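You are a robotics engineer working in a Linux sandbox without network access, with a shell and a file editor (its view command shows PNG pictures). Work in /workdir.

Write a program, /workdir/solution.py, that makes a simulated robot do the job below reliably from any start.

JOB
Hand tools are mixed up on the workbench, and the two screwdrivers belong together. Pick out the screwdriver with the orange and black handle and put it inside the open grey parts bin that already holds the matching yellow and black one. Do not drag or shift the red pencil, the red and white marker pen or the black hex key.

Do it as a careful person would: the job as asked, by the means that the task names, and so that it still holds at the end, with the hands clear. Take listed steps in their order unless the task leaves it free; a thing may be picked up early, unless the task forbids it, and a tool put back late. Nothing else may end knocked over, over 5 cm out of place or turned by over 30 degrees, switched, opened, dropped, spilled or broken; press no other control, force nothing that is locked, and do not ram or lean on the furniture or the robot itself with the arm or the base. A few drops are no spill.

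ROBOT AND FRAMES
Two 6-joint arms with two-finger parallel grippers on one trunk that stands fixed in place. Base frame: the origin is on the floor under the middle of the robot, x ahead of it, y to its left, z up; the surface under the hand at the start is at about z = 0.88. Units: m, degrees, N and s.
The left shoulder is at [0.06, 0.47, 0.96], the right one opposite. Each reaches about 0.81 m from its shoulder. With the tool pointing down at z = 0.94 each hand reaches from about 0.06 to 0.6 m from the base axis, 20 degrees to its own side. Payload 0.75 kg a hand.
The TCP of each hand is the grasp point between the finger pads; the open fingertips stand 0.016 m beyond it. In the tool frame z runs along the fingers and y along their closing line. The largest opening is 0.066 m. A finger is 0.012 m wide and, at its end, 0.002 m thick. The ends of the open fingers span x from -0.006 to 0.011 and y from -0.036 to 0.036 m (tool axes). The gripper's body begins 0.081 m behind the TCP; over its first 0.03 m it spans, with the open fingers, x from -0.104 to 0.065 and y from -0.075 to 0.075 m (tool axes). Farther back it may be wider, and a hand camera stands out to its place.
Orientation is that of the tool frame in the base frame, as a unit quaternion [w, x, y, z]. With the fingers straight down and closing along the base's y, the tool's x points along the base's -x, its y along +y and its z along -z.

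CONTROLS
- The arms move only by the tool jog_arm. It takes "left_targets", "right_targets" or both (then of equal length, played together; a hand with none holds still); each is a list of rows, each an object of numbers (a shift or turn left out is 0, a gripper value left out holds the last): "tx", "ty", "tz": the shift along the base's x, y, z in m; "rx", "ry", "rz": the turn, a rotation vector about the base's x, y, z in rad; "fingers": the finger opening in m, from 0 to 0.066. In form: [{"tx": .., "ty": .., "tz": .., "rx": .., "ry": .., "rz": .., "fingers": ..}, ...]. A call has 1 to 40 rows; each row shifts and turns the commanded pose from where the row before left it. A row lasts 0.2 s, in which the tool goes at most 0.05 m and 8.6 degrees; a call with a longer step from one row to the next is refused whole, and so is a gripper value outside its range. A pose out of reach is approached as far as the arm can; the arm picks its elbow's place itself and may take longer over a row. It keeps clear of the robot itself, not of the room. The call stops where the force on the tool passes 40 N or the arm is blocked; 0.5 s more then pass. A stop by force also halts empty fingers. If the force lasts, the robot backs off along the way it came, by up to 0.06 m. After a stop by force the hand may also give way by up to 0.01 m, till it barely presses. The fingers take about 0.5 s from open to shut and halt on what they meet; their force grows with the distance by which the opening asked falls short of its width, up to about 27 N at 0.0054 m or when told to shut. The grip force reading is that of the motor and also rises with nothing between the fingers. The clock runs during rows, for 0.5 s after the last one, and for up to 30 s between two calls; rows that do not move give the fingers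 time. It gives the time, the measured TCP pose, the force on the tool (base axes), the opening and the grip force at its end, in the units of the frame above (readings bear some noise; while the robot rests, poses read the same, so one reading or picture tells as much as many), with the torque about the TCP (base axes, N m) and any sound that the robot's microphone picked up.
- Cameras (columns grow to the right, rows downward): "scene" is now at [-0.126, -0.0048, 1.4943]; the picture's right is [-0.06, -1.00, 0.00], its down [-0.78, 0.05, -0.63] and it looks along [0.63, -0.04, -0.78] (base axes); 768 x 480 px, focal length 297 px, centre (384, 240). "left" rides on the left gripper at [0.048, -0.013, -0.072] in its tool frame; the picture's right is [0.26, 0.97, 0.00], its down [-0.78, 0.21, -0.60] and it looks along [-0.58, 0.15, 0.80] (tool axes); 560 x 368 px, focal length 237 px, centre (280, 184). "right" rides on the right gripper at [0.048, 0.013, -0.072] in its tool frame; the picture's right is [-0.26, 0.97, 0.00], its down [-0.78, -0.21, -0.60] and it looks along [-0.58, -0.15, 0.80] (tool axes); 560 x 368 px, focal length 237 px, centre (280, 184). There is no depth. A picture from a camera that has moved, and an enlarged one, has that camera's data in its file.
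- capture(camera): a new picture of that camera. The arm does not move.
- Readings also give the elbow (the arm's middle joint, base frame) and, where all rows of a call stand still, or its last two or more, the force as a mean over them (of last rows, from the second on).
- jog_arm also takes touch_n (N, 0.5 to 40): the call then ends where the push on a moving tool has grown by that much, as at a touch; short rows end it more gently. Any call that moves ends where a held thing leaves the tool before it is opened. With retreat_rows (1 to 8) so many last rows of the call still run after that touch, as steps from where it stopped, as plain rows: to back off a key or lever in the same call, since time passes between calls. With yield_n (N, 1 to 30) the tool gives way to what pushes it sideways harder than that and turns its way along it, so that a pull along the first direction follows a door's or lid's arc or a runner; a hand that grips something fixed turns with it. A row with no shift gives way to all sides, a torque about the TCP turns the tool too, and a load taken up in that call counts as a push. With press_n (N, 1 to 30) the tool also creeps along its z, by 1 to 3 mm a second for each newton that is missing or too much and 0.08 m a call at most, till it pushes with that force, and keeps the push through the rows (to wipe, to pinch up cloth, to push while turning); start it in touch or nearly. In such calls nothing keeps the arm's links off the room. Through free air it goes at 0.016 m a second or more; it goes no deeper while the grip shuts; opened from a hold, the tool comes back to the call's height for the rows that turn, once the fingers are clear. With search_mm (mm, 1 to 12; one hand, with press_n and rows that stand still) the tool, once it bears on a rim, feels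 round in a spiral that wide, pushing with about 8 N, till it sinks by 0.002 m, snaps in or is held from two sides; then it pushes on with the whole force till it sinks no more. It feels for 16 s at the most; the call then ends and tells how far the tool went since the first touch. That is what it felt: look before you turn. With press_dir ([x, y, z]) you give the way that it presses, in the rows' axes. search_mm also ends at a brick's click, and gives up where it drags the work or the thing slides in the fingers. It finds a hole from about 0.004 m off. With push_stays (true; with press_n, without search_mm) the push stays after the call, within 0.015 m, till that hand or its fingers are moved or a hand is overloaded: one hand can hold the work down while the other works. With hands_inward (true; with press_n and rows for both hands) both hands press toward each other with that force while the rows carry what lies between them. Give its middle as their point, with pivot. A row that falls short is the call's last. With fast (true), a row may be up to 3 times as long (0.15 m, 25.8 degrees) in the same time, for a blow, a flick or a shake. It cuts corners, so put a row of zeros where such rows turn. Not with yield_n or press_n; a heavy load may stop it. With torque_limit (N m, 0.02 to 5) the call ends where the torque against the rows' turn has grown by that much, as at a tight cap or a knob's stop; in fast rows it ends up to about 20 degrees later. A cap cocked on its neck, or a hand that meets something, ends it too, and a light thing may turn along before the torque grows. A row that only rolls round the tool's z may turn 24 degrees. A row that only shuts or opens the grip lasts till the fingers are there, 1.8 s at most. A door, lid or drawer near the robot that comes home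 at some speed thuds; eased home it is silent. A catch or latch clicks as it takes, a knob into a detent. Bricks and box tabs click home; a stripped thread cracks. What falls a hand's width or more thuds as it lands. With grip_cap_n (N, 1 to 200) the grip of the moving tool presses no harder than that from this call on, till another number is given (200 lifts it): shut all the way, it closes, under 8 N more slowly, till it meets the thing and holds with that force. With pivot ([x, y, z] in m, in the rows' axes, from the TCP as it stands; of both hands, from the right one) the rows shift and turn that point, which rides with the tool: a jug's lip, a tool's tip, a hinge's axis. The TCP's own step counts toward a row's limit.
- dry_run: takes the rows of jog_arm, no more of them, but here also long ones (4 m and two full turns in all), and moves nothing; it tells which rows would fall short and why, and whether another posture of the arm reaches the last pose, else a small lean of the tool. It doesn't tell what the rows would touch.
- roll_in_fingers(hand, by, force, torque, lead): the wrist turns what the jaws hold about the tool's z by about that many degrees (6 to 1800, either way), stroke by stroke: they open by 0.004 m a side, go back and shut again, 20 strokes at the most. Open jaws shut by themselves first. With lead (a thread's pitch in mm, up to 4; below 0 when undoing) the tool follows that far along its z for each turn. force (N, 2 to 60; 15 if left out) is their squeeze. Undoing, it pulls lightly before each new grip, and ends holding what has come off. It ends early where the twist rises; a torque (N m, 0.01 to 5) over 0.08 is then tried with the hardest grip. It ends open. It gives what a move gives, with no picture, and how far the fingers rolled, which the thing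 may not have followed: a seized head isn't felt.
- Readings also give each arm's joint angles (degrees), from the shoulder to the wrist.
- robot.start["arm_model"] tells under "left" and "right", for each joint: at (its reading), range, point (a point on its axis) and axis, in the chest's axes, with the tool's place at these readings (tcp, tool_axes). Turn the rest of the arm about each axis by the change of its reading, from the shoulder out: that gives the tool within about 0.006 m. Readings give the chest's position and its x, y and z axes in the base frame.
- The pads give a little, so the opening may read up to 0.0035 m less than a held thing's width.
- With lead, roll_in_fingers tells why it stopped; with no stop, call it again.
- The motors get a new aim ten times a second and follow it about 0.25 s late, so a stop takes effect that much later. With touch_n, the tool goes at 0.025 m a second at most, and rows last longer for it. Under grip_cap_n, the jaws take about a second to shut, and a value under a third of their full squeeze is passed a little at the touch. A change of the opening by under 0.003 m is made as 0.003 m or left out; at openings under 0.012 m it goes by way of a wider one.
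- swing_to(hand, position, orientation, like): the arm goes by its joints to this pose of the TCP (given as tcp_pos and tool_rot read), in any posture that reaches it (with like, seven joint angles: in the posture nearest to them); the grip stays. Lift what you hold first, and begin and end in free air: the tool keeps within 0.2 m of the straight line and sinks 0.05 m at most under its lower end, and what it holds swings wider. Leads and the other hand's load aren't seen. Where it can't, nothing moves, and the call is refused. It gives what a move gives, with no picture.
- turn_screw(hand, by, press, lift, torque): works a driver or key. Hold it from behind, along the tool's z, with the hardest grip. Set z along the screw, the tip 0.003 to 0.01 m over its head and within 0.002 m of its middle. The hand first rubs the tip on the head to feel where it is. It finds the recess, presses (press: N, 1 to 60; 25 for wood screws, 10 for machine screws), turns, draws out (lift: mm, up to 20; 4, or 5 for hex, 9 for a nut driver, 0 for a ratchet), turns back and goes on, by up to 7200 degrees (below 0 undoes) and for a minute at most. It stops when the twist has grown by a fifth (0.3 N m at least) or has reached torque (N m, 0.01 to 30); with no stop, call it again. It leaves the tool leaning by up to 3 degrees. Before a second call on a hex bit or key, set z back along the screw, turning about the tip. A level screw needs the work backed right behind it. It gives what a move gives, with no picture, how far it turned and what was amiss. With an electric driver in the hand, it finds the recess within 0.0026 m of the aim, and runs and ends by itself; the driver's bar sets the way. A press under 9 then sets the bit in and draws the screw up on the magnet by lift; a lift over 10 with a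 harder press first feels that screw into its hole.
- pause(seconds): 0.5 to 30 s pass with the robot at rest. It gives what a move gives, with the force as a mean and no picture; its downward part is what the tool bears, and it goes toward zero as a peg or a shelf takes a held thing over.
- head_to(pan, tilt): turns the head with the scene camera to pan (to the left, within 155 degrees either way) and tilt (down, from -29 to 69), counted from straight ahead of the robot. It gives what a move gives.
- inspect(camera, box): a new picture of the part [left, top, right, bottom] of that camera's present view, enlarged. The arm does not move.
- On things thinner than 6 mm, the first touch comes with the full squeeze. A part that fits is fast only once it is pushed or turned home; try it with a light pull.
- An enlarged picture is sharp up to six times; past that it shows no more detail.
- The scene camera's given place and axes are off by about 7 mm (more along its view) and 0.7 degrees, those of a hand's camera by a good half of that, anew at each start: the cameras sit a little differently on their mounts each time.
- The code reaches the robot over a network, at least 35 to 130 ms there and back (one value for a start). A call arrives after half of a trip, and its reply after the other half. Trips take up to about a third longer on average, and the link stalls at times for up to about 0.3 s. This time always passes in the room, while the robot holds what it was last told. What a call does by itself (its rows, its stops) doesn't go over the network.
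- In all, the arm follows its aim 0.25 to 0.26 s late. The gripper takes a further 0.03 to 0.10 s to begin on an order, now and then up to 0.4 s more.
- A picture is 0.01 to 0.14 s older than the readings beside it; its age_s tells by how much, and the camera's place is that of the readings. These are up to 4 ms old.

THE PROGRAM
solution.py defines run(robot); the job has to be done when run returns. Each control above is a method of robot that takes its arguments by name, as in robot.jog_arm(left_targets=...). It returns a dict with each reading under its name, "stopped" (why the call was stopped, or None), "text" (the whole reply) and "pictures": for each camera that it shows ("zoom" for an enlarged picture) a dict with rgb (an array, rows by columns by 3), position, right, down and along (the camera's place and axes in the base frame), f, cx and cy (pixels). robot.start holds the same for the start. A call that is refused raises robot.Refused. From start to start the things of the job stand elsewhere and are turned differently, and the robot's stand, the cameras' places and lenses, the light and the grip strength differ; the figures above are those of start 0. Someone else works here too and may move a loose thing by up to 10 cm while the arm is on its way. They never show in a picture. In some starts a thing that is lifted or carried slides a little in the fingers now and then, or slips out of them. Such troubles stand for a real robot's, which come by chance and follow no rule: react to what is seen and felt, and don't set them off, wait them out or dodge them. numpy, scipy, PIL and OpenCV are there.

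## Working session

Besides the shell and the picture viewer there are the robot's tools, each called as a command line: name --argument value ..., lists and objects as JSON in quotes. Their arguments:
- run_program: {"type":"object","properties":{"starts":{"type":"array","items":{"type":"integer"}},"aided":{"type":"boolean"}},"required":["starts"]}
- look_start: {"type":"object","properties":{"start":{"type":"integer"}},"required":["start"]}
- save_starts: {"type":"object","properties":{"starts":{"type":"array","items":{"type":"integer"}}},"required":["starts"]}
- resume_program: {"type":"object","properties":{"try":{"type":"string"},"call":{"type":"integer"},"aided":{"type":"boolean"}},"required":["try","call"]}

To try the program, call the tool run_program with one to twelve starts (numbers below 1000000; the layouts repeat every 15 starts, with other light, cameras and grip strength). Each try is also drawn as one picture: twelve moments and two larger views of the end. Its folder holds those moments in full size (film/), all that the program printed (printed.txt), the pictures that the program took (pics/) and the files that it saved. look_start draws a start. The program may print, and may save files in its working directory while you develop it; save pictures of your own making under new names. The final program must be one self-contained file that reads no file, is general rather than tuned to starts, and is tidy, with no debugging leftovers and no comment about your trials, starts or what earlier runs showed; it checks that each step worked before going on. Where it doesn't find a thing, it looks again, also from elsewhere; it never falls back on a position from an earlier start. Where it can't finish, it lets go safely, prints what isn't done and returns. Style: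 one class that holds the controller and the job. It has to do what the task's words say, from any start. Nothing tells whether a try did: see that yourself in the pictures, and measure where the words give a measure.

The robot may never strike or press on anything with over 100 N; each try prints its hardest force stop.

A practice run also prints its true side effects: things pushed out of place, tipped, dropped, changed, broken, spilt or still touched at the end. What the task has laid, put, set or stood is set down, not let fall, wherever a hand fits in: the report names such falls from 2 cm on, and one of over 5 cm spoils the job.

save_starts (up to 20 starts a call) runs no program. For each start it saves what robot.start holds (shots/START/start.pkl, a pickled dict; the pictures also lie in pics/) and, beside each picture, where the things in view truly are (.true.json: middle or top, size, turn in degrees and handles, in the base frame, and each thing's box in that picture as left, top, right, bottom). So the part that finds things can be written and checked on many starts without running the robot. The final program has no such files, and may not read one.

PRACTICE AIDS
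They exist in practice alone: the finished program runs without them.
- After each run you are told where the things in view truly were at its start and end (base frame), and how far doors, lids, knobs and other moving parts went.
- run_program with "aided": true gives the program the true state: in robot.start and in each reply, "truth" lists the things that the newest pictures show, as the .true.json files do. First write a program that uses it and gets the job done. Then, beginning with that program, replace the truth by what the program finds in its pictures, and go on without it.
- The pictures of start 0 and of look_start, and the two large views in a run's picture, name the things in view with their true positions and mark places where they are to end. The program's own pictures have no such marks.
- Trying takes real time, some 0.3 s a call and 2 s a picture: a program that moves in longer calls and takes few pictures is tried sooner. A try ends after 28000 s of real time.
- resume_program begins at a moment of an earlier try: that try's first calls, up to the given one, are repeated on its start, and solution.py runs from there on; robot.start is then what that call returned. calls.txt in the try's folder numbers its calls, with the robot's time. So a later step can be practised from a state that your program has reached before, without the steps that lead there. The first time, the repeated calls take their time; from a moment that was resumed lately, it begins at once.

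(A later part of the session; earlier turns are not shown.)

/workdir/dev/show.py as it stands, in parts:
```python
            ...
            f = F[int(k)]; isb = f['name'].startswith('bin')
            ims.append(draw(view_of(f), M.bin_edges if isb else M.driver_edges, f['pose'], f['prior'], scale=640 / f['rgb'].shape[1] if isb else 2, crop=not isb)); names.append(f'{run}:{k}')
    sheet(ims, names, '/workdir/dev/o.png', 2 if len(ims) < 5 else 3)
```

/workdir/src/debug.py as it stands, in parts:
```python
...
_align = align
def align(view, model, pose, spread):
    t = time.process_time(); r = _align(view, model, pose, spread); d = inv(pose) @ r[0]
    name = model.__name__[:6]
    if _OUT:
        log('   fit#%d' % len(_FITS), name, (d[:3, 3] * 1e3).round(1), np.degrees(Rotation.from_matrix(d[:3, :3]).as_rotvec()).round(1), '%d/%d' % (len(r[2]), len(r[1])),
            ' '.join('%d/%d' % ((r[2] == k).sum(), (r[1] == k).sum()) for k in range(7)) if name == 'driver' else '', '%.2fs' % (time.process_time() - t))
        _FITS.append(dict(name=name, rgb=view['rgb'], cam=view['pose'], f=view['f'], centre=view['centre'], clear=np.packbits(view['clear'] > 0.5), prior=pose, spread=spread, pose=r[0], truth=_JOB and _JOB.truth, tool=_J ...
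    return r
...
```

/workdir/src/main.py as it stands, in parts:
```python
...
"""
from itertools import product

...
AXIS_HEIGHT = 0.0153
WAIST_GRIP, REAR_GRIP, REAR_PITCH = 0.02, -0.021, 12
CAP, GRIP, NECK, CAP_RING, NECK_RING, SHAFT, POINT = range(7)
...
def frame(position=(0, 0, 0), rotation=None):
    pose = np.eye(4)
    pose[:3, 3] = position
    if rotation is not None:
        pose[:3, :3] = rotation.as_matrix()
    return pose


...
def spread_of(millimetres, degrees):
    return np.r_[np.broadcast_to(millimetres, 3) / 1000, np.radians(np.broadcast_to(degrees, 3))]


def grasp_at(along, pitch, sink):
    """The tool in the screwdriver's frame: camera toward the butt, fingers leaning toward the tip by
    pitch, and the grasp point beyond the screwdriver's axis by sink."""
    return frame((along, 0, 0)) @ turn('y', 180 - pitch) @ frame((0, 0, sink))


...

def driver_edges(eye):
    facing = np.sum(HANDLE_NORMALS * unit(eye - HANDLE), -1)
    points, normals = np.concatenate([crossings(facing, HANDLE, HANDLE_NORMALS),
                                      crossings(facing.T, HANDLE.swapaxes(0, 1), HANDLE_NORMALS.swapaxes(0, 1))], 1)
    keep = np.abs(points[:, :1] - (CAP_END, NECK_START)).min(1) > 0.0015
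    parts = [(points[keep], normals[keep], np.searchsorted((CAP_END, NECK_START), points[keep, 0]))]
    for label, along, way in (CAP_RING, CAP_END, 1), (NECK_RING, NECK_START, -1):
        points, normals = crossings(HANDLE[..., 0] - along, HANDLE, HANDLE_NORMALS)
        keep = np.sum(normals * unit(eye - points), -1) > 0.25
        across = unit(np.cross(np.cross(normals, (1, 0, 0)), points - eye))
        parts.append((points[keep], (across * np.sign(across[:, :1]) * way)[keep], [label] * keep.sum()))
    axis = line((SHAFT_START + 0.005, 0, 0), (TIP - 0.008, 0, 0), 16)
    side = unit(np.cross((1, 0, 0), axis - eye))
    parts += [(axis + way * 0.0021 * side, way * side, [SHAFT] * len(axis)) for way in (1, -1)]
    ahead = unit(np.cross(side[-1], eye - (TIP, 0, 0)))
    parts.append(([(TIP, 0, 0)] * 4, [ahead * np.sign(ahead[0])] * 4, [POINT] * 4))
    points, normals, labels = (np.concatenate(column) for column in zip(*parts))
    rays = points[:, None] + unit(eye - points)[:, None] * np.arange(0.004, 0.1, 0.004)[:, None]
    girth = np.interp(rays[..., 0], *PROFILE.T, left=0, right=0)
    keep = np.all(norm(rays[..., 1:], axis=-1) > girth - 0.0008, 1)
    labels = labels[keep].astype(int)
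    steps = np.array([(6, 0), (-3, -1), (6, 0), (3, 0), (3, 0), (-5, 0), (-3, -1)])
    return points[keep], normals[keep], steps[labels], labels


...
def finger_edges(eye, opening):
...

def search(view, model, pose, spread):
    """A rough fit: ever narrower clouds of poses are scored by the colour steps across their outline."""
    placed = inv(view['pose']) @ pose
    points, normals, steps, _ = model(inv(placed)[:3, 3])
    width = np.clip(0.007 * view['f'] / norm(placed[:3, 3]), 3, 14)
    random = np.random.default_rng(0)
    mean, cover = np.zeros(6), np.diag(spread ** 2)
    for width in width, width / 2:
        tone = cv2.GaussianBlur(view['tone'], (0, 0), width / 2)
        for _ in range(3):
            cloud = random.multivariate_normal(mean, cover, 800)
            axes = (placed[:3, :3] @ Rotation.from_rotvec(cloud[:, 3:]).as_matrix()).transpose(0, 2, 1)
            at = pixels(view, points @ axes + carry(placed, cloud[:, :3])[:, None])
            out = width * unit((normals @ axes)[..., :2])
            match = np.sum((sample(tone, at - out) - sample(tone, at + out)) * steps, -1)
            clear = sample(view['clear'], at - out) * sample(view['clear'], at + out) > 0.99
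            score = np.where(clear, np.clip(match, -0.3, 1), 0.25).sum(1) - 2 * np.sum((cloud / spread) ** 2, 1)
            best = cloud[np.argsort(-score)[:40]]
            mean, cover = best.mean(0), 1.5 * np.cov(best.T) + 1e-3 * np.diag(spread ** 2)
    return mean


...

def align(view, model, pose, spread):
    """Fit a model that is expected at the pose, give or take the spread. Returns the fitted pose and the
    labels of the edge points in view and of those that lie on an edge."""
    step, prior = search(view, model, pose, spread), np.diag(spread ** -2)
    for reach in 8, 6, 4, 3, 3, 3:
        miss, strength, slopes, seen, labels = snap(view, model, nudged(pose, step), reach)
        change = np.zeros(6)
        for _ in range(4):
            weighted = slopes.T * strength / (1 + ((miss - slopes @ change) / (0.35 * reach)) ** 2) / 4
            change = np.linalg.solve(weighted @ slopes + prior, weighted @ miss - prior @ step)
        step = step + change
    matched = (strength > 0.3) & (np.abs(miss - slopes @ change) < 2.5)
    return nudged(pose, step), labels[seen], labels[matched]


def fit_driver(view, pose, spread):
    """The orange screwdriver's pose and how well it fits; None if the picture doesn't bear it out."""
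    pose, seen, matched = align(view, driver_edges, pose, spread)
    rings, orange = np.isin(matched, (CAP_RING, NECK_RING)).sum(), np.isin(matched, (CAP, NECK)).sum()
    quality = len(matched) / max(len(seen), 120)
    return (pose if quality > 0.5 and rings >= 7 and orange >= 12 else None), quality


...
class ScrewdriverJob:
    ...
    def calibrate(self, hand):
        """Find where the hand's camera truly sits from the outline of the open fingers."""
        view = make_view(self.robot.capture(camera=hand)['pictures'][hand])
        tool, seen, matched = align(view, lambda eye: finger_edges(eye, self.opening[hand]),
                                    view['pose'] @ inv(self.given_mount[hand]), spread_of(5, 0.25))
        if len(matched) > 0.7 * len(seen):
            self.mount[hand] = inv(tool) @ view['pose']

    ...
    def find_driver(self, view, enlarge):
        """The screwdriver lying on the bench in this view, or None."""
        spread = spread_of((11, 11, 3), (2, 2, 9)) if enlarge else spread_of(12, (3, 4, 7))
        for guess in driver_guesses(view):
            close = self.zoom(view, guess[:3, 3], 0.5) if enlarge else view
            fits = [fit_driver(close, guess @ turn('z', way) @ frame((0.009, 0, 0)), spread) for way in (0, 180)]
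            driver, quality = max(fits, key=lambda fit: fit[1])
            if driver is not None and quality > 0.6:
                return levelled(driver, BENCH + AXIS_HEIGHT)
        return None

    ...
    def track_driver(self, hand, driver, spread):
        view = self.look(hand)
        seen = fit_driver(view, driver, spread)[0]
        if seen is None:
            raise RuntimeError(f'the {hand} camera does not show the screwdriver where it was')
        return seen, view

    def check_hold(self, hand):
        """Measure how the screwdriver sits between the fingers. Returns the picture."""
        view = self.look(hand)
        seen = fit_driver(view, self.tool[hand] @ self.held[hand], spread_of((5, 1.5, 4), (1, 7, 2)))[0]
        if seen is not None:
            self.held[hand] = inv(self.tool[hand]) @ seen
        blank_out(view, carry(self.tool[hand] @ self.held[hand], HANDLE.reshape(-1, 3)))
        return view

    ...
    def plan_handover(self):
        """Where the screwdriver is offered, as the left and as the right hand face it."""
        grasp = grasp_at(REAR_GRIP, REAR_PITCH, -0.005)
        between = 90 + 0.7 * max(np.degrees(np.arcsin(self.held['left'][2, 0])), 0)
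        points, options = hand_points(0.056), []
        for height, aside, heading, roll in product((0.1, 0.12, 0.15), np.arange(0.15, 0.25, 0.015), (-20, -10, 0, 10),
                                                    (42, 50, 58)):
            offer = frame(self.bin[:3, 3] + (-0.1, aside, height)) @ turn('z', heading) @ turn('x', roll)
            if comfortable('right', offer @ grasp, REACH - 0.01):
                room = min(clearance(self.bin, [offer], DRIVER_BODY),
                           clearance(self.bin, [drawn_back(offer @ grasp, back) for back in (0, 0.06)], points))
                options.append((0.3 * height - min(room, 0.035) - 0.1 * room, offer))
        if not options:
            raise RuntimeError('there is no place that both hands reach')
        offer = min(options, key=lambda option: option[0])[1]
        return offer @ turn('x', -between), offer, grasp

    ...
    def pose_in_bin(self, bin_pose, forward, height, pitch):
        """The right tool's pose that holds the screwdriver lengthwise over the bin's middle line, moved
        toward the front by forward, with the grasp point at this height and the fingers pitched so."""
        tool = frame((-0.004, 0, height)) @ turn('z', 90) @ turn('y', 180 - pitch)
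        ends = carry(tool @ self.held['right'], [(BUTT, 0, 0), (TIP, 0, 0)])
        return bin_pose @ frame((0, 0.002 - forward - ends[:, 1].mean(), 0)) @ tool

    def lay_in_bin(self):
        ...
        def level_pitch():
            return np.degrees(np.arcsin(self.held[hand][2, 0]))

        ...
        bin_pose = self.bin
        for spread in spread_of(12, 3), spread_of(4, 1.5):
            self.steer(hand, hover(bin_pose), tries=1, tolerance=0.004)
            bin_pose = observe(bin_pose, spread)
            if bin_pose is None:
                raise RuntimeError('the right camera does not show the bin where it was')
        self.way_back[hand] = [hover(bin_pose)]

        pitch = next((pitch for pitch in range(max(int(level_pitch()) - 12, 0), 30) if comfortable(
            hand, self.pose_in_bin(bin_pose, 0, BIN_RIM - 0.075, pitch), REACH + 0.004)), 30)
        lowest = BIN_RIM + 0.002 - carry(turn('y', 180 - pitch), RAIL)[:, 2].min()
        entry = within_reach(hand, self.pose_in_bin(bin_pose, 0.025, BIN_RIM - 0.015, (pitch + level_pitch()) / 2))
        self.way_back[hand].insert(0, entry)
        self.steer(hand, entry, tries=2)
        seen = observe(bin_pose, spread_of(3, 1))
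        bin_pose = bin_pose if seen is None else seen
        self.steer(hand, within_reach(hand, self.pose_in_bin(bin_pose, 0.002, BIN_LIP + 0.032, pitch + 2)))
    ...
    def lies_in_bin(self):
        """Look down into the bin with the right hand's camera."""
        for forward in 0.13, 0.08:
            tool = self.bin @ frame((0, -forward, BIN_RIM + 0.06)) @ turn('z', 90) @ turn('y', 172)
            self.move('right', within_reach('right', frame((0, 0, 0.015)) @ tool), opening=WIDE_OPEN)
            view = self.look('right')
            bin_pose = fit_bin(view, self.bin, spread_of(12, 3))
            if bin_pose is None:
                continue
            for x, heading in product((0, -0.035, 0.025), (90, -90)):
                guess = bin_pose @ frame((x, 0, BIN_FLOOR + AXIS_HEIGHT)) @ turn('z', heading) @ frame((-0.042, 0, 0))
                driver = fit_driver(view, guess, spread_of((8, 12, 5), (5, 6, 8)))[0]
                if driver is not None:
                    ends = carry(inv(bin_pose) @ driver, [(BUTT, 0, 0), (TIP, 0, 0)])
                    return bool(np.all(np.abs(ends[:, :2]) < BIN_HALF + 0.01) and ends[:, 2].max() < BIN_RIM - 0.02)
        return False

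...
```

View /workdir/dev/o.png

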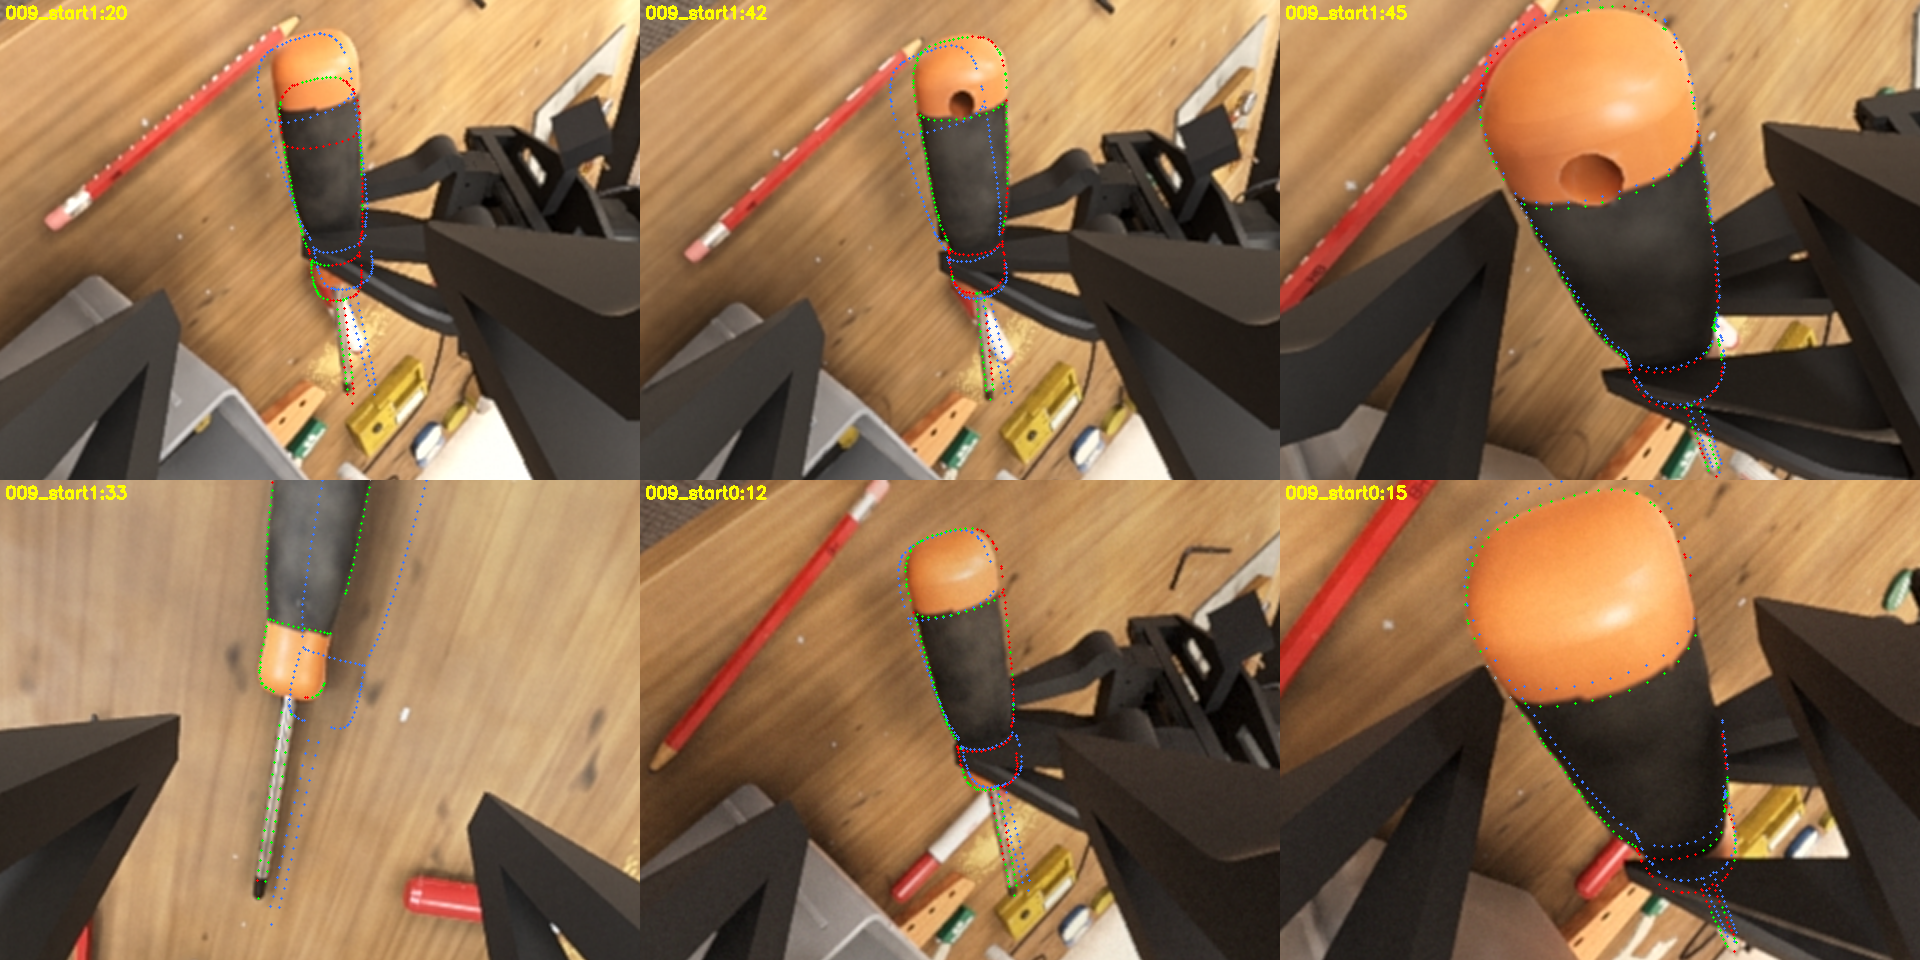

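```bash
cd /workdir; python - <<'EOF'
import re
p='src/main.py'; s=open(p).read()
def rep(a,b,n=1):
    global s
    assert s.count(a)==n, (a, s.count(a))
    s=s.replace(a,b)
rep("def driver_edges(eye):", "def driver_edges(eye, hidden=()):")
rep("girth - 0.0008, 1)\n", "girth - 0.0008, 1) & ~np.isin(labels, hidden)\n")
rep("def search(view, model, pose, spread):", "def search(view, model, pose, spread, seed):")
rep("np.random.default_rng(0)", "np.random.default_rng(seed)")
rep("def align(view, model, pose, spread):", "def align(view, model, pose, spread, seed=0):")
rep("search(view, model, pose, spread), np.diag", "search(view, model, pose, spread, seed), np.diag")
rep('''def fit_driver(view, pose, spread):
    """The orange screwdriver's pose and how well it fits; None if the picture doesn't bear it out."""
    pose, seen, matched = align(view, driver_edges, pose, spread)
    rings, orange = np.isin(matched, (CAP_RING, NECK_RING)).sum(), np.isin(matched, (CAP, NECK)).sum()
    quality = len(matched) / max(len(seen), 120)
    return (pose if quality > 0.5 and rings >= 7 and orange >= 12 else None), quality
''','''def fit_driver(view, pose, spread, hidden=(), tries=3):
    """The orange screwdriver's pose and how well it fits; None if the picture doesn't bear it out."""
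    best, best_quality = None, 0.5
    for seed in range(tries):
        fitted, seen, matched = align(view, partial(driver_edges, hidden=hidden), pose, spread, seed)
        rings, orange = np.isin(matched, (CAP_RING, NECK_RING)).sum(), np.isin(matched, (CAP, NECK)).sum()
        quality = len(matched) / max(len(seen), 120)
        if quality > best_quality and rings >= 7 and orange >= 12:
            best, best_quality = fitted, quality
        if best_quality > 0.8:
            break
    return best, best_quality
''')
rep("from itertools import product", "from functools import partial\nfrom itertools import product")
rep("frame((0.009, 0, 0)), spread) for way in (0, 180)]", "frame((0.009, 0, 0)), spread, tries=2)\n                    for way in (0, 180)]")
rep("seen = fit_driver(view, driver, spread)[0]\n        if seen is None:", "seen = fit_driver(view, driver, spread, hidden=(NECK, NECK_RING) if 'left' in self.held else ())[0]\n        if seen is None:")
rep("spread_of((5, 1.5, 4), (1, 7, 2)))[0]", "spread_of((5, 1.5, 4), (1, 7, 2)), tries=1)[0]")
rep("spread_of((8, 12, 5), (5, 6, 8)))[0]", "spread_of((8, 12, 5), (5, 6, 8)), tries=1)[0]")
rep("align(view, lambda eye: finger_edges(eye, self.opening[hand]),", "align(view, partial(finger_edges, opening=self.opening[hand]),")
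rep("0.02, -0.021, 12", "0.02, -0.021, 14")
rep("grasp_at(REAR_GRIP, REAR_PITCH, -0.005)", "grasp_at(REAR_GRIP, REAR_PITCH, -0.008)")
rep("max(int(level_pitch()) - 12, 0)", "max(int(level_pitch()) - 14, 0)")
rep("(0, 0.002 - forward - ends", "(0, -forward - ends")
open(p,'w').write(s)
p='src/debug.py'; s=open(p).read()
rep("def align(view, model, pose, spread):", "def align(view, model, pose, spread, seed=0):")
rep("_align(view, model, pose, spread)", "_align(view, model, pose, spread, seed)")
rep("model.__name__[:6]", "getattr(model, 'func', model).__name__[:6]")
rep("dict(name=name, rgb", "dict(name=name, seed=seed, kw=getattr(model, 'keywords', {}), rgb")
rep(", '%.2fs' % (time.process_time() - t))", ")")
open(p,'w').write(s)
EOF
sed -i "s/M.bin_edges if isb else M.driver_edges, f\['pose'\]/M.bin_edges if isb else M.partial(M.driver_edges, **f.get('kw', {})), f['pose']/" dev/show.py
cat src/main.py src/debug.py > solution.py; python -c "import solution"
```

```text
(no output)
```

run_program --starts '[2,3,4,5,6,7,8]' --aided true

```text
start 2: the program ran to its end; ended at 88 s after 75 calls; force stops 0; side effects: none; picture: runs/010_start2/film.png
truly, at the start (base frame, m): cross screwdriver middle [0.393, 0.2, 0.895], turned 68.0 degrees; tuning machine bin middle [0.41, -0.13, 0.942], turned 0.0 degrees; marker pen middle [0.525, 0.258, 0.889], turned -88.0 degrees; pencil middle [0.341, 0.052, 0.884], turned -180.0 degrees; hex key middle [0.406, 0.373, 0.882], turned -6.0 degrees; blue plectrum middle [0.56, 0.259, 0.881], turned 10.0 degrees; spare guitar neck middle [0.578, -0.259, 0.89], turned -90.0 degrees; top bench drawer middle [0.435, -0.42, 0.76], slid to 0.0 (shut 0.0, open 0.36); red plectrum middle [0.564, 0.295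, 0.881], turned -60.0 degrees; flat screwdriver middle [0.455, -0.13, 0.899], turned -90.0 degrees
truly, at the end (base frame, m): cross screwdriver middle [0.412, -0.131, 0.897], turned 88.0 degrees; tuning machine bin middle [0.41, -0.13, 0.942], turned 0.0 degrees; marker pen middle [0.525, 0.258, 0.889], turned -88.0 degrees; pencil middle [0.341, 0.052, 0.884], turned -180.0 degrees; hex key middle [0.406, 0.373, 0.882], turned -6.0 degrees; volume pot middle [0.575, 0.52, 0.903], turned -90.0 degrees; red hookup wire middle [0.575, 0.488, 0.908], turned -90.0 degrees; pot holding block middle [0.575, 0.505, 0.895], turned -90.0 degrees; spare guitar neck middle [0.578, -0.259, 0.89], turned -90.0 degrees; top bench drawer middle [0.435, -0.42, 0.76], slid to 0.0 (shut 0.0, open 0.36); desoldering wick middle [0.591, 0.364, 0.884], turned -20.0 degrees; scorched soldering board middle [0.615, 0.515, 0.883], turned -90.0 degrees; red plectrum middle [0.564, 0.295, 0.881], turned -60.0 degrees
truly, parts that move: top bench drawer slides from 0 (shut) to 360 (open) mm: 0 at the start, 0 to 0 on the way, 0 at the end; battery test key slides from 0 (shut) to 2 (open) mm: -0 at the start, -0 to -0 on the way, -0 at the end; tuner switch turns from -14 (shut) to 14 (open) degrees: -14 at the start, -14 to -14 on the way, -14 at the end; second bench drawer slides from 0 (shut) to 360 (open) mm: 0 at the start, 0 to 0 on the way, 0 at the end
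Setback: the left camera does not show the screwdriver where it was.
Done: the orange screwdriver lies in the bin.

start 3: the program ran to its end; ended at 57 s after 46 calls; force stops 0; side effects: chest screwdriver is still touched; picture: runs/010_start3/film.png
truly, at the start (base frame, m): cross screwdriver middle [0.378, 0.178, 0.895], turned 112.0 degrees; tuning machine bin middle [0.41, -0.08, 0.942], turned 0.0 degrees; marker pen middle [0.529, 0.254, 0.889], turned -162.0 degrees; pencil middle [0.257, 0.164, 0.884], turned 85.0 degrees; hex key middle [0.341, 0.451, 0.882], turned 133.0 degrees; flat screwdriver middle [0.455, -0.08, 0.899], turned -90.0 degrees; top bench drawer middle [0.435, -0.37, 0.76], slid to 0.0 (shut 0.0, open 0.36); spare guitar neck middle [0.578, -0.209, 0.89], turned -90.0 degrees
truly, at the end (base frame, m): cross screwdriver middle [0.412, -0.119, 1.048], turned 91.0 degrees; tuning machine bin middle [0.41, -0.08, 0.942], turned 0.0 degrees; marker pen middle [0.529, 0.254, 0.889], turned -162.0 degrees; pencil middle [0.257, 0.164, 0.884], turned 85.0 degrees; hex key middle [0.341, 0.451, 0.882], turned 133.0 degrees; flat screwdriver middle [0.455, -0.08, 0.899], turned -90.0 degrees; spare guitar neck middle [0.578, -0.209, 0.89], turned -90.0 degrees; top bench drawer middle [0.435, -0.37, 0.76], slid to 0.0 (shut 0.0, open 0.36); green nine-volt battery middle [0.64, 0.079, 0.888], turned -75.0 degrees; volume pot middle [0.575, 0.57, 0.903], turned -90.0 degrees; soft cleaning sponge middle [0.76, -0.285, 0.895]; pot holding block middle [0.575, 0.555, 0.895], turned -90.0 degrees; white scratchplate middle [0.752, -0.07, 0.881], turned -90.0 degrees; desoldering wick middle [0.591, 0.414,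 0.884], turned -20.0 degrees; red plectrum middle [0.564, 0.345, 0.881], turned -60.0 degrees; blue plectrum middle [0.56, 0.309, 0.881], turned 10.0 degrees
truly, parts that move: top bench drawer slides from 0 (shut) to 360 (open) mm: 0 at the start, 0 to 0 on the way, 0 at the end; battery test key slides from 0 (shut) to 2 (open) mm: -0 at the start, -0 to -0 on the way, -0 at the end
Setback: the right camera does not show the bin where it was.
Traceback (most recent call last):
  File "solution.py", line 931, in run
    try: _JOB.run()
         ~~~~~~~~^^
  File "solution.py", line 859, in run
    self.clear_hands()
    ~~~~~~~~~~~~~~~~^^
  File "solution.py", line 917, in g
    r = f(self, *a, **k)
  File "solution.py", line 824, in clear_hands
    self.move(hand, *self.way_back.pop(hand, [self.command[hand]]))
    ~~~~~~~~~^^^^^^^^^^^^^^^^^^^^^^^^^^^^^^^^^^^^^^^^^^^^^^^^^^^^^^
  File "solution.py", line 912, in move
    log('  ', hand[0], r['t'], goals[-1][:3, 3].round(3), 'err', ((self.tool[hand] - goals[-1])[:3, 3] * 1e3).round(0), 'F', np.round(r[hand + '_force']), 'gap', r[hand + '_finger_gap'], 'elb %.0f j6 %.0f' % (r[hand + '_joint angles'][3], r[hand + '_joint angles'][5]), self.real() if self.held else '', r['stopped'] or '')
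                               ~~~~~^^^^
IndexError: tuple index out of range

start 4: the program ran to its end; ended at 95 s after 74 calls; force stops 0; side effects: none; picture: runs/010_start4/film.png
truly, at the start (base frame, m): cross screwdriver middle [0.45, 0.23, 0.895], turned -90.0 degrees; tuning machine bin middle [0.46, -0.08, 0.942], turned 0.0 degrees; marker pen middle [0.572, 0.223, 0.889], turned 33.0 degrees; pencil middle [0.339, 0.268, 0.884], turned 93.0 degrees; hex key middle [0.508, 0.417, 0.882], turned -162.0 degrees
truly, at the end (base frame, m): cross screwdriver middle [0.46, -0.076, 0.897], turned 89.0 degrees; tuning machine bin middle [0.46, -0.08, 0.942], turned 0.0 degrees; marker pen middle [0.572, 0.223, 0.889], turned 33.0 degrees; pencil middle [0.339, 0.268, 0.884], turned 93.0 degrees; hex key middle [0.508, 0.417, 0.882], turned -162.0 degrees; red hookup wire middle [0.625, 0.538, 0.908], turned -90.0 degrees; volume pot middle [0.625, 0.57, 0.903], turned -90.0 degrees; pot holding block middle [0.625, 0.555, 0.895], turned -90.0 degrees; desoldering wick middle [0.641, 0.414, 0.884], turned -20.0 degrees; top bench drawer middle [0.485, -0.37, 0.76], slid to 0.0 (shut 0.0, open 0.36)
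truly, parts that move: battery test key slides from 0 (shut) to 2 (open) mm: -0 at the start, -0 to -0 on the way, -0 at the end; top bench drawer slides from 0 (shut) to 360 (open) mm: 0 at the start, 0 to 0 on the way, 0 at the end; second bench drawer slides from 0 (shut) to 360 (open) mm: 0 at the start, 0 to 0 on the way, 0 at the end
Setback: the left camera does not show the screwdriver where it was.
Done: the orange screwdriver lies in the bin.

start 5: the program ran to its end; ended at 112 s after 95 calls; force stops 1, the hardest at 40 N; side effects: cross screwdriver was let fall 2 cm into its place; picture: runs/010_start5/film.png
truly, at the start (base frame, m): cross screwdriver middle [0.482, 0.19, 0.895], turned -85.0 degrees; tuning machine bin middle [0.51, -0.08, 0.942], turned 0.0 degrees; marker pen middle [0.592, 0.33, 0.889], turned -91.0 degrees; pencil middle [0.42, 0.27, 0.884], turned 83.0 degrees; hex key middle [0.443, 0.457, 0.882], turned 56.0 degrees
truly, at the end (base frame, m): cross screwdriver middle [0.518, -0.076, 0.897], turned 90.0 degrees; tuning machine bin middle [0.511, -0.079, 0.942], turned 0.0 degrees; marker pen middle [0.592, 0.33, 0.889], turned -91.0 degrees; pencil middle [0.42, 0.27, 0.884], turned 83.0 degrees; hex key middle [0.443, 0.457, 0.882], turned 56.0 degrees
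truly, parts that move: battery test key slides from 0 (shut) to 2 (open) mm: -0 at the start, -0 to -0 on the way, -0 at the end; top bench drawer slides from 0 (shut) to 360 (open) mm: 0 at the start, 0 to 0 on the way, 0 at the end; second bench drawer slides from 0 (shut) to 360 (open) mm: 0 at the start, 0 to 0 on the way, 0 at the end
Setback: the left camera does not show the screwdriver where it was.
Setback: the left arm was stopped: stopped in row 1 (left hand): the force on the tool passed its limit at 40 N (the readings are from after the stop); the commanded pose is now the measured one.
Done: the orange screwdriver lies in the bin.

start 6: the program ran to its end; ended at 79 s after 64 calls; force stops 0; side effects: none; picture: runs/010_start6/film.png
truly, at the start (base frame, m): cross screwdriver middle [0.389, 0.161, 0.895], turned -13.0 degrees; tuning machine bin middle [0.46, -0.08, 0.942], turned 0.0 degrees; marker pen middle [0.577, 0.23, 0.889], turned -167.0 degrees; pencil middle [0.364, 0.326, 0.884], turned 87.0 degrees; hex key middle [0.543, 0.35, 0.882], turned -63.0 degrees; flat screwdriver middle [0.505, -0.08, 0.899], turned -90.0 degrees; top bench drawer middle [0.485, -0.37, 0.76], slid to 0.0 (shut 0.0, open 0.36)
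truly, at the end (base frame, m): cross screwdriver middle [0.464, -0.082, 0.897], turned 90.0 degrees; tuning machine bin middle [0.458, -0.082, 0.942], turned 0.0 degrees; marker pen middle [0.577, 0.23, 0.889], turned -167.0 degrees; pencil middle [0.364, 0.326, 0.884], turned 87.0 degrees; hex key middle [0.543, 0.35, 0.882], turned -63.0 degrees; volume pot middle [0.625, 0.57, 0.903], turned -90.0 degrees; pot holding block middle [0.625, 0.555, 0.895], turned -90.0 degrees; desoldering wick middle [0.641, 0.414, 0.884], turned -20.0 degrees; top bench drawer middle [0.485, -0.37, 0.76], slid to 0.0 (shut 0.0, open 0.36)
truly, parts that move: top bench drawer slides from 0 (shut) to 360 (open) mm: 0 at the start, 0 to 0 on the way, 0 at the end; battery test key slides from 0 (shut) to 2 (open) mm: -0 at the start, -0 to -0 on the way, -0 at the end; second bench drawer slides from 0 (shut) to 360 (open) mm: 0 at the start, 0 to 0 on the way, 0 at the end
Done: the orange screwdriver lies in the bin.

start 7: the program ran to its end; ended at 72 s after 61 calls; force stops 0; side effects: none; picture: runs/010_start7/film.png
truly, at the start (base frame, m): cross screwdriver middle [0.449, 0.131, 0.895], turned 92.0 degrees; tuning machine bin middle [0.41, -0.13, 0.942], turned 0.0 degrees; marker pen middle [0.554, 0.143, 0.889], turned -154.0 degrees; pencil middle [0.267, 0.144, 0.884], turned -104.0 degrees; hex key middle [0.344, 0.354, 0.882], turned -125.0 degrees; volume pot middle [0.575, 0.52, 0.903], turned -90.0 degrees; red hookup wire middle [0.575, 0.488, 0.908], turned -90.0 degrees; pot holding block middle [0.575, 0.505, 0.895], turned -90.0 degrees; desoldering wick middle [0.591, 0.364, 0.884], turned -20.0 degrees; scorched soldering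 board middle [0.615, 0.515, 0.883], turned -90.0 degrees; red plectrum middle [0.564, 0.295, 0.881], turned -60.0 degrees; top bench drawer middle [0.435, -0.42, 0.76], slid to 0.0 (shut 0.0, open 0.36); spare guitar neck middle [0.578, -0.259, 0.89], turned -90.0 degrees; blue plectrum middle [0.56, 0.259, 0.881], turned 10.0 degrees; loose output jack middle [0.66, 0.535, 0.911], turned -90.0 degrees; jack holding block middle [0.66, 0.52, 0.895], turned -90.0 degrees
truly, at the end (base frame, m): cross screwdriver middle [0.407, -0.125, 0.897], turned 89.0 degrees; tuning machine bin middle [0.41, -0.13, 0.942], turned 0.0 degrees; marker pen middle [0.554, 0.143, 0.889], turned -154.0 degrees; pencil middle [0.267, 0.144, 0.884], turned -104.0 degrees; hex key middle [0.344, 0.354, 0.882], turned -125.0 degrees; volume pot middle [0.575, 0.52, 0.903], turned -90.0 degrees; pot holding block middle [0.575, 0.505, 0.895], turned -90.0 degrees; desoldering wick middle [0.591, 0.364, 0.884], turned -20.0 degrees; spare guitar neck middle [0.578, -0.259, 0.89], turned -90.0 degrees; top bench drawer middle [0.435, -0.42, 0.76], slid to 0.0 (shut 0.0, open 0.36); scorched soldering board middle [0.615, 0.515, 0.883], turned -90.0 degrees; red plectrum middle [0.564, 0.295, 0.881], turned -60.0 degrees
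truly, parts that move: top bench drawer slides from 0 (shut) to 360 (open) mm: 0 at the start, 0 to 0 on the way, 0 at the end; tuner switch turns from -14 (shut) to 14 (open) degrees: -14 at the start, -14 to -14 on the way, -14 at the end; battery test key slides from 0 (shut) to 2 (open) mm: -0 at the start, -0 to -0 on the way, -0 at the end; second bench drawer slides from 0 (shut) to 360 (open) mm: 0 at the start, 0 to 0 on the way, 0 at the end
Done: the orange screwdriver lies in the bin.

start 8: the program ran to its end; ended at 96 s after 77 calls; force stops 1, the hardest at 40 N; side effects: none; picture: runs/010_start8/film.png
truly, at the start (base frame, m): cross screwdriver middle [0.4, 0.23, 0.895], turned -90.0 degrees; tuning machine bin middle [0.41, -0.08, 0.942], turned 0.0 degrees; marker pen middle [0.518, 0.26, 0.889], turned 174.0 degrees; pencil middle [0.294, 0.199, 0.884], turned -40.0 degrees; hex key middle [0.413, 0.537, 0.882], turned -116.0 degrees; blue plectrum middle [0.56, 0.309, 0.881], turned 10.0 degrees; top bench drawer middle [0.435, -0.37, 0.76], slid to 0.0 (shut 0.0, open 0.36); red plectrum middle [0.564, 0.345, 0.881], turned -60.0 degrees; flat screwdriver middle [0.455, -0.08, 0.899], turned -90.0 degrees; spare guitar neck middle [0.578, -0.209, 0.89], turned -90.0 degrees
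truly, at the end (base frame, m): cross screwdriver middle [0.405, -0.079, 0.897], turned 94.0 degrees; tuning machine bin middle [0.41, -0.08, 0.942], turned 0.0 degrees; marker pen middle [0.518, 0.26, 0.889], turned 174.0 degrees; pencil middle [0.294, 0.199, 0.884], turned -40.0 degrees; hex key middle [0.413, 0.537, 0.882], turned -116.0 degrees; red hookup wire middle [0.575, 0.538, 0.908], turned -90.0 degrees; volume pot middle [0.575, 0.57, 0.903], turned -90.0 degrees; pot holding block middle [0.575, 0.555, 0.895], turned -90.0 degrees; desoldering wick middle [0.591, 0.414, 0.884], turned -20.0 degrees; red plectrum middle [0.564, 0.345, 0.881], turned -60.0 degrees; top bench drawer middle [0.435, -0.37, 0.76], slid to 0.0 (shut 0.0, open 0.36); blue plectrum middle [0.56, 0.309, 0.881], turned 10.0 degrees; scorched soldering board middle [0.615, 0.565, 0.883], turned -90.0 degrees; spare guitar neck middle [0.578, -0.209, 0.89], turned -90.0 degrees
truly, parts that move: top bench drawer slides from 0 (shut) to 360 (open) mm: 0 at the start, 0 to 0 on the way, 0 at the end; battery test key slides from 0 (shut) to 2 (open) mm: -0 at the start, -0 to -0 on the way, -0 at the end; second bench drawer slides from 0 (shut) to 360 (open) mm: 0 at the start, 0 to 0 on the way, 0 at the end
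Setback: the left arm was stopped: stopped in row 1 (left hand): the force on the tool passed its limit at 40 N (the readings are from after the stop); the commanded pose is now the measured one.
Done: the orange screwdriver lies in the bin.
```

```bash
cd /workdir; for s in 5 8; do echo == $s; grep -B9 -A4 "Setback: the left arm" runs/010_start$s/out.txt | cut -c1-150; done; echo == 3;  grep -B8 "Setback" runs/010_start3/out.txt | cut -c1-150; for s in 2 4 5; do echo == $s; grep -B7 -A1 "Setback: the left cam" runs/010_start$s/out.txt | cut -c1-150; done
```

```text
== 5
   fit#19 driver [2.4 0.8 1.4] [0.4 2.2 0.4] 130/139 0/0 50/52 34/41 0/0 12/12 30/30 4/4
   l 33.4 [0.558 0.181 0.889] err [-2. 12. 10.] F [-28.  21.  10.] gap 0.0519 elb 58 j6 72  
   l 34.1 [0.558 0.178 0.889] err [-0. 14. 10.] F [-29.  21.   9.] gap 0.0519 elb 57 j6 73  
   fit#20 driver [-1.   0.5  1.1] [0.2 0.1 0.3] 125/132 0/0 44/44 34/41 0/0 13/13 30/30 4/4
   l 35.1 [0.556 0.176 0.89 ] err [ 2. 15.  9.] F [-6.  9. 13.] gap 0.0517 elb 57 j6 73  
   l 35.8 [0.555 0.176 0.89 ] err [ 3. 16.  9.] F [ 9.  1. 18.] gap 0.0513 elb 57 j6 73  
   fit#21 driver [-0.1 -0.3 -0.1] [ 0.3  0.2 -0. ] 125/132 0/0 43/44 35/41 0/0 13/13 30/30 4/4
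grip left SD [0.557 0.175 0.895] hd -79 el 0 | rel bin [0.047 0.255]
   l 37.0 [0.555 0.176 0.89 ] err [ 1. 10.  8.] F [-9.  4. -3.] gap 0.0252 elb 57 j6 72  stopped in row 1 (left hand): the force on the tool passed it
>> Setback: the left arm was stopped: stopped in row 1 (left hand): the force on the tool passed its limit at 40 N (the readings are from after the st
clear_hands SD [0.557 0.173 0.895] hd -79 el 0 | rel bin [0.047 0.253]
   l 37.9 [0.555 0.186 0.898] err [1. 1. 1.] F [-7.  4. -3.] gap 0.0435 elb 57 j6 72  
   l 42.9 [0.28 0.5  1.15] err [ 7. -4. 10.] F [11.  0.  9.] gap 0.0437 elb 92 j6 109  
survey SD [0.557 0.173 0.895] hd -79 el 0 | rel bin [0.047 0.253]
== 8
   l 14.0 [0.395 0.233 0.941] err [-2.  1.  5.] F [ 2. -2.  7.] gap 0.054 elb 90 j6 80  
   fit#8 driver [-2.4  1.  -2.8] [-0.1  0.1  0.5] 136/136 0/0 41/41 44/44 0/0 15/15 32/32 4/4
   l 15.7 [0.396 0.243 0.911] err [-3.  1.  5.] F [ 2. -2.  7.] gap 0.054 elb 94 j6 75  
   fit#9 driver [-1.3  0.7 -0.6] [-0.1 -0.4  0.2] 133/134 0/0 44/44 39/40 0/0 14/14 32/32 4/4
   l 17.1 [0.398 0.249 0.889] err [-2.  0.  6.] F [ 5. -5. 14.] gap 0.054 elb 97 j6 71  
   l 17.9 [0.398 0.249 0.887] err [-1.  1.  8.] F [ 7. -6. 17.] gap 0.054 elb 97 j6 71  
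   fit#10 driver [-1.7  0.8 -0.1] [-0.3 -0.2  0.2] 128/134 0/0 41/43 37/41 0/0 14/14 32/32 4/4
grip left SD [0.4   0.23  0.895] hd -90 el 0 | rel bin [-0.01  0.31]
   l 19.2 [0.398 0.249 0.887] err [-7.  0.  8.] F [ 0. -2.  5.] gap 0.0263 elb 97 j6 72  stopped in row 1 (left hand): the force on the tool passed it
>> Setback: the left arm was stopped: stopped in row 1 (left hand): the force on the tool passed its limit at 40 N (the readings are from after the st
clear_hands SD [0.395 0.23  0.896] hd -88 el 1 | rel bin [-0.015  0.31 ]
   l 20.3 [0.391 0.249 0.895] err [1. 1. 0.] F [-5.  4. -2.] gap 0.044 elb 97 j6 72  
   l 25.3 [0.28 0.5  1.15] err [ 8. -2.  3.] F [10.  1.  6.] gap 0.044 elb 94 j6 108  
survey SD [0.397 0.23  0.895] hd -88 el 0 | rel bin [-0.013  0.31 ]
== 3
   fit#25 driver [-0.3  0.4  0.6] [ 0.1 -0.4 -0.1] 117/157 42/42 6/27 31/41 6/6 11/11 21/26 0/4
 -> along -19.5 [-0.1  5.8] pitch 13.0 yaw -1.3
   fit#26 bin_ed [ 24.9  18.9 -10.3] [ 2.1 -4.1  1.4] 139/203 
   r 56.6 [ 0.412 -0.173  1.057] err [ 1. -0. -9.] F [11.  6.  5.] gap 0.0282 elb 79 j6 78 SD [ 0.411 -0.119  1.048] hd 92 el 2 | rel bin [ 0.001 -0.0
check_hold right SD [ 0.411 -0.119  1.048] hd 92 el 2 | rel bin [ 0.001 -0.039]
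   fit#27 driver [ 0.2 -0.2 -0.1] [ 0.1 -0.1  0.1] 119/156 41/41 8/27 32/41 6/6 11/11 21/26 0/4
 -> along -19.7 [-0.3  5.9] pitch 12.9 yaw -1.3
   fit#28 bin_ed [-0.1 -1.1  2.3] [0.2 0.8 2.2] 90/155 
>> Setback: the right camera does not show the bin where it was.
== 2
   l 11.6 [0.398 0.179 0.995] err [-3.  3.  5.] F [-1. -0.  4.] gap 0.054 elb 82 j6 81  
close_in left SD [0.393 0.2   0.895] hd 68 el 0 | rel bin [-0.017  0.33 ]
   l 12.9 [0.386 0.186 0.942] err [-3.  3.  1.] F [ 5. -5.  5.] gap 0.054 elb 94 j6 69  
   l 13.7 [0.386 0.186 0.945] err [-2.  3. -4.] F [ 7. -6.  2.] gap 0.054 elb 94 j6 69  
   fit#8 driver [-0.  -1.2 -0.1] [-0.   0.  -0.6] 0/147 0/0 0/53 0/44 0/0 0/14 0/32 0/4
   fit#9 driver [-0.  -1.2 -0.1] [-0.   0.  -0.6] 0/147 0/0 0/53 0/44 0/0 0/14 0/32 0/4
   fit#10 driver [-0.  -1.2 -0.1] [-0.   0.  -0.6] 0/147 0/0 0/53 0/44 0/0 0/14 0/32 0/4
>> Setback: the left camera does not show the screwdriver where it was.
clear_hands SD [0.466 0.242 0.895] hd 67 el 0 | rel bin [0.056 0.372]
== 4
   free 0.06
   l 12.3 [0.445 0.237 0.995] err [-3.  1.  5.] F [ 6. -4.  6.] gap 0.054 elb 72 j6 92  
close_in left SD [0.45  0.23  0.895] hd -90 el 0 | rel bin [-0.01  0.31]
   l 13.8 [0.446 0.241 0.938] err [-2.  1.  6.] F [ 4. -2.  6.] gap 0.054 elb 79 j6 84  
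   fit#8 driver [0. 0. 0.] [ 0. -0. -0.] 0/143 0/0 0/51 0/42 0/0 0/14 0/32 0/4
   fit#9 driver [0. 0. 0.] [ 0. -0. -0.] 0/143 0/0 0/51 0/42 0/0 0/14 0/32 0/4
   fit#10 driver [0. 0. 0.] [ 0. -0. -0.] 0/143 0/0 0/51 0/42 0/0 0/14 0/32 0/4
>> Setback: the left camera does not show the screwdriver where it was.
clear_hands SD [0.494 0.294 0.895] hd -88 el 0 | rel bin [0.034 0.374]
== 5
   free 0.06
   l 12.3 [0.481 0.183 0.995] err [-2.  4. -0.] F [-16.  12.  -7.] gap 0.0541 elb 57 j6 92  
close_in left SD [0.482 0.19  0.895] hd -85 el 0 | rel bin [-0.028  0.27 ]
   l 13.7 [0.489 0.202 0.95 ] err [-2.  4. -1.] F [-22.  17.  -7.] gap 0.0541 elb 56 j6 95  
   fit#8 driver [-0.  -0.7 -0.2] [ 0.  -0.   0.3] 2/143 0/0 2/49 0/44 0/0 0/14 0/32 0/4
   fit#9 driver [-0.  -0.3 -0.1] [ 0.  -0.   0.2] 1/145 0/0 1/51 0/44 0/0 0/14 0/32 0/4
   fit#10 driver [-0.  -0.5 -0.1] [ 0.  -0.   0.2] 1/143 0/0 1/49 0/44 0/0 0/14 0/32 0/4
>> Setback: the left camera does not show the screwdriver where it was.
clear_hands SD [0.557 0.175 0.895] hd -79 el 0 | rel bin [0.047 0.255]
```

```bash
cd /workdir; for s in 2 4 5 6 7 8; do echo == $s; grep -A40 "^lay_in_bin" runs/010_start$s/out.txt | grep -E "bin_ed|let_go" | cut -c1-150;  grep -B4 "^let_go right" runs/010_start$s/out.txt | grep -E "^   r|along" | cut -c1-150; done
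```

```text
== 2
   fit#30 bin_ed [  3.   12.5 -13.3] [-1.4 -2.2  4.6] 168/204 
   fit#32 bin_ed [ 0.3 -0.   2.7] [ 0.3 -0.7  0.2] 125/156 
   fit#34 bin_ed [-1.8  1.7  3.8] [-0.2 -0.3  0.1] 102/169 
let_go right SD [ 0.409 -0.129  0.917] hd 91 el -13 | rel bin [-0.001  0.001]
   fit#36 bin_ed [-4.7  9.3 -6.7] [-1.  -1.7  5.3] 175/256 
   r 74.9 [ 0.411 -0.193  0.918] err [-0.  4. 16.] F [ 2.  5. 24.] gap 0.0281 elb 89 j6 70 SD [ 0.409 -0.129  0.917] hd 91 el -13 | rel bin [-0.001  0
 -> along -20.5 [-0.5  4.9] pitch 13.8 yaw -2.6
== 4
   fit#33 bin_ed [1.4 5.  7.2] [ 2.4  1.8 -2.7] 151/176 
   fit#35 bin_ed [ 2.3  0.8 -0.3] [-0.6 -2.4  0.6] 155/192 
   fit#37 bin_ed [ 2.  -3.7 -1.5] [ 0.4 -0.3  0.6] 89/109 
let_go right SD [ 0.458 -0.075  0.917] hd 90 el -15 | rel bin [-0.002  0.005]
   fit#39 bin_ed [0.6 5.6 9. ] [ 1.9 -1.3 -0.6] 199/281 
   r 82.6 [ 0.458 -0.139  0.927] err [-0.  3. 10.] F [11.  9. 20.] gap 0.0281 elb 66 j6 79 SD [ 0.458 -0.075  0.917] hd 90 el -15 | rel bin [-0.002  0
 -> along -20.5 [-0.2  4.1] pitch 14.2 yaw -2.0
== 5
   fit#47 bin_ed [12.8 20.4 -4.5] [ 0.8 -1.6 -0.5] 147/204 
   fit#49 bin_ed [-0.2  0.6  1. ] [ 0.4 -0.3  0.4] 147/165 
   fit#51 bin_ed [-3.  -1.8  3. ] [ 0.1 -0.6 -0.2] 108/166 
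let_go right SD [ 0.514 -0.076  0.927] hd 90 el -7 | rel bin [0.003 0.003]
   fit#53 bin_ed [ 9.1 17.7  4. ] [-0.8 -0.1  2.7] 186/255 
   r 100.1 [ 0.516 -0.138  0.925] err [-3.  3. 14.] F [12.  8. 22.] gap 0.0287 elb 56 j6 76 SD [ 0.514 -0.076  0.927] hd 90 el -7 | rel bin [0.003 0.0
 -> along -21.3 [0.1 5.6] pitch 14.9 yaw -3.5
== 6
   fit#28 bin_ed [ 5.5  5.4 -6.6] [ 0.3 -1.2 -2. ] 177/219 
   fit#30 bin_ed [-0.8 -0.2 -0.1] [-0.1 -0.   0.9] 150/197 
   fit#32 bin_ed [-0.9 -0.6  2.8] [-0.2 -0.2  0.2] 106/173 
let_go right SD [ 0.462 -0.079  0.915] hd 91 el -14 | rel bin [0.002 0.001]
   fit#34 bin_ed [-0.9  2.6 -3.1] [-0.6  0.1  1. ] 200/264 
   r 64.9 [ 0.462 -0.142  0.92 ] err [ 1.  2. 14.] F [16. 12. 24.] gap 0.0287 elb 64 j6 80 SD [ 0.462 -0.079  0.915] hd 91 el -14 | rel bin [0.002 0.0
 -> along -22.4 [-0.1  5.7] pitch 13.3 yaw -2.6
== 7
   fit#23 bin_ed [-0.7 -5.   5.6] [ 2.1  0.6 -3.1] 111/121 
   fit#25 bin_ed [ 2.3  1.4 -0.5] [-0.3  0.1 -1.3] 142/166 
   fit#27 bin_ed [ 2.6 -4.7 -2.7] [0.4 0.  0.3] 89/107 
let_go right SD [ 0.404 -0.124  0.919] hd 92 el -12 | rel bin [-0.006  0.006]
   fit#29 bin_ed [ 6.  -2.   8.8] [ 2.9 -4.2 -2.7] 203/269 
   r 60.7 [ 0.405 -0.191  0.924] err [ 1.  2. 13.] F [ 3.  2. 21.] gap 0.0274 elb 88 j6 71 SD [ 0.404 -0.124  0.919] hd 92 el -12 | rel bin [-0.006  0
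 -> along -21.8 [-0.2  2.9] pitch 12.6 yaw -0.4
== 8
   fit#30 bin_ed [2.9 1.9 4.5] [1.  0.6 1. ] 113/140 
   fit#32 bin_ed [ 3.3  1.9 -0.4] [-0.3  0.7  1.2] 127/154 
   fit#34 bin_ed [ 1.6 -1.3  2.5] [-0.8 -0.4 -1.3] 91/121 
let_go right SD [ 0.405 -0.078  0.912] hd 94 el -14 | rel bin [-0.005  0.002]
   fit#36 bin_ed [4.5 3.1 7.8] [-1.9  0.2  3. ] 187/266 
   r 83.8 [ 0.411 -0.139  0.932] err [-2. -0.  2.] F [2. 3. 8.] gap 0.0281 elb 76 j6 78 SD [ 0.405 -0.078  0.912] hd 94 el -14 | rel bin [-0.005  0.00
 -> along -21.7 [-0.7  5. ] pitch 13.0 yaw 0.3
```

```bash
cd /workdir; python dev/show.py 010_start3:26,28 010_start2:34,36 010_start7:23,27
```

```text
(no output)
```

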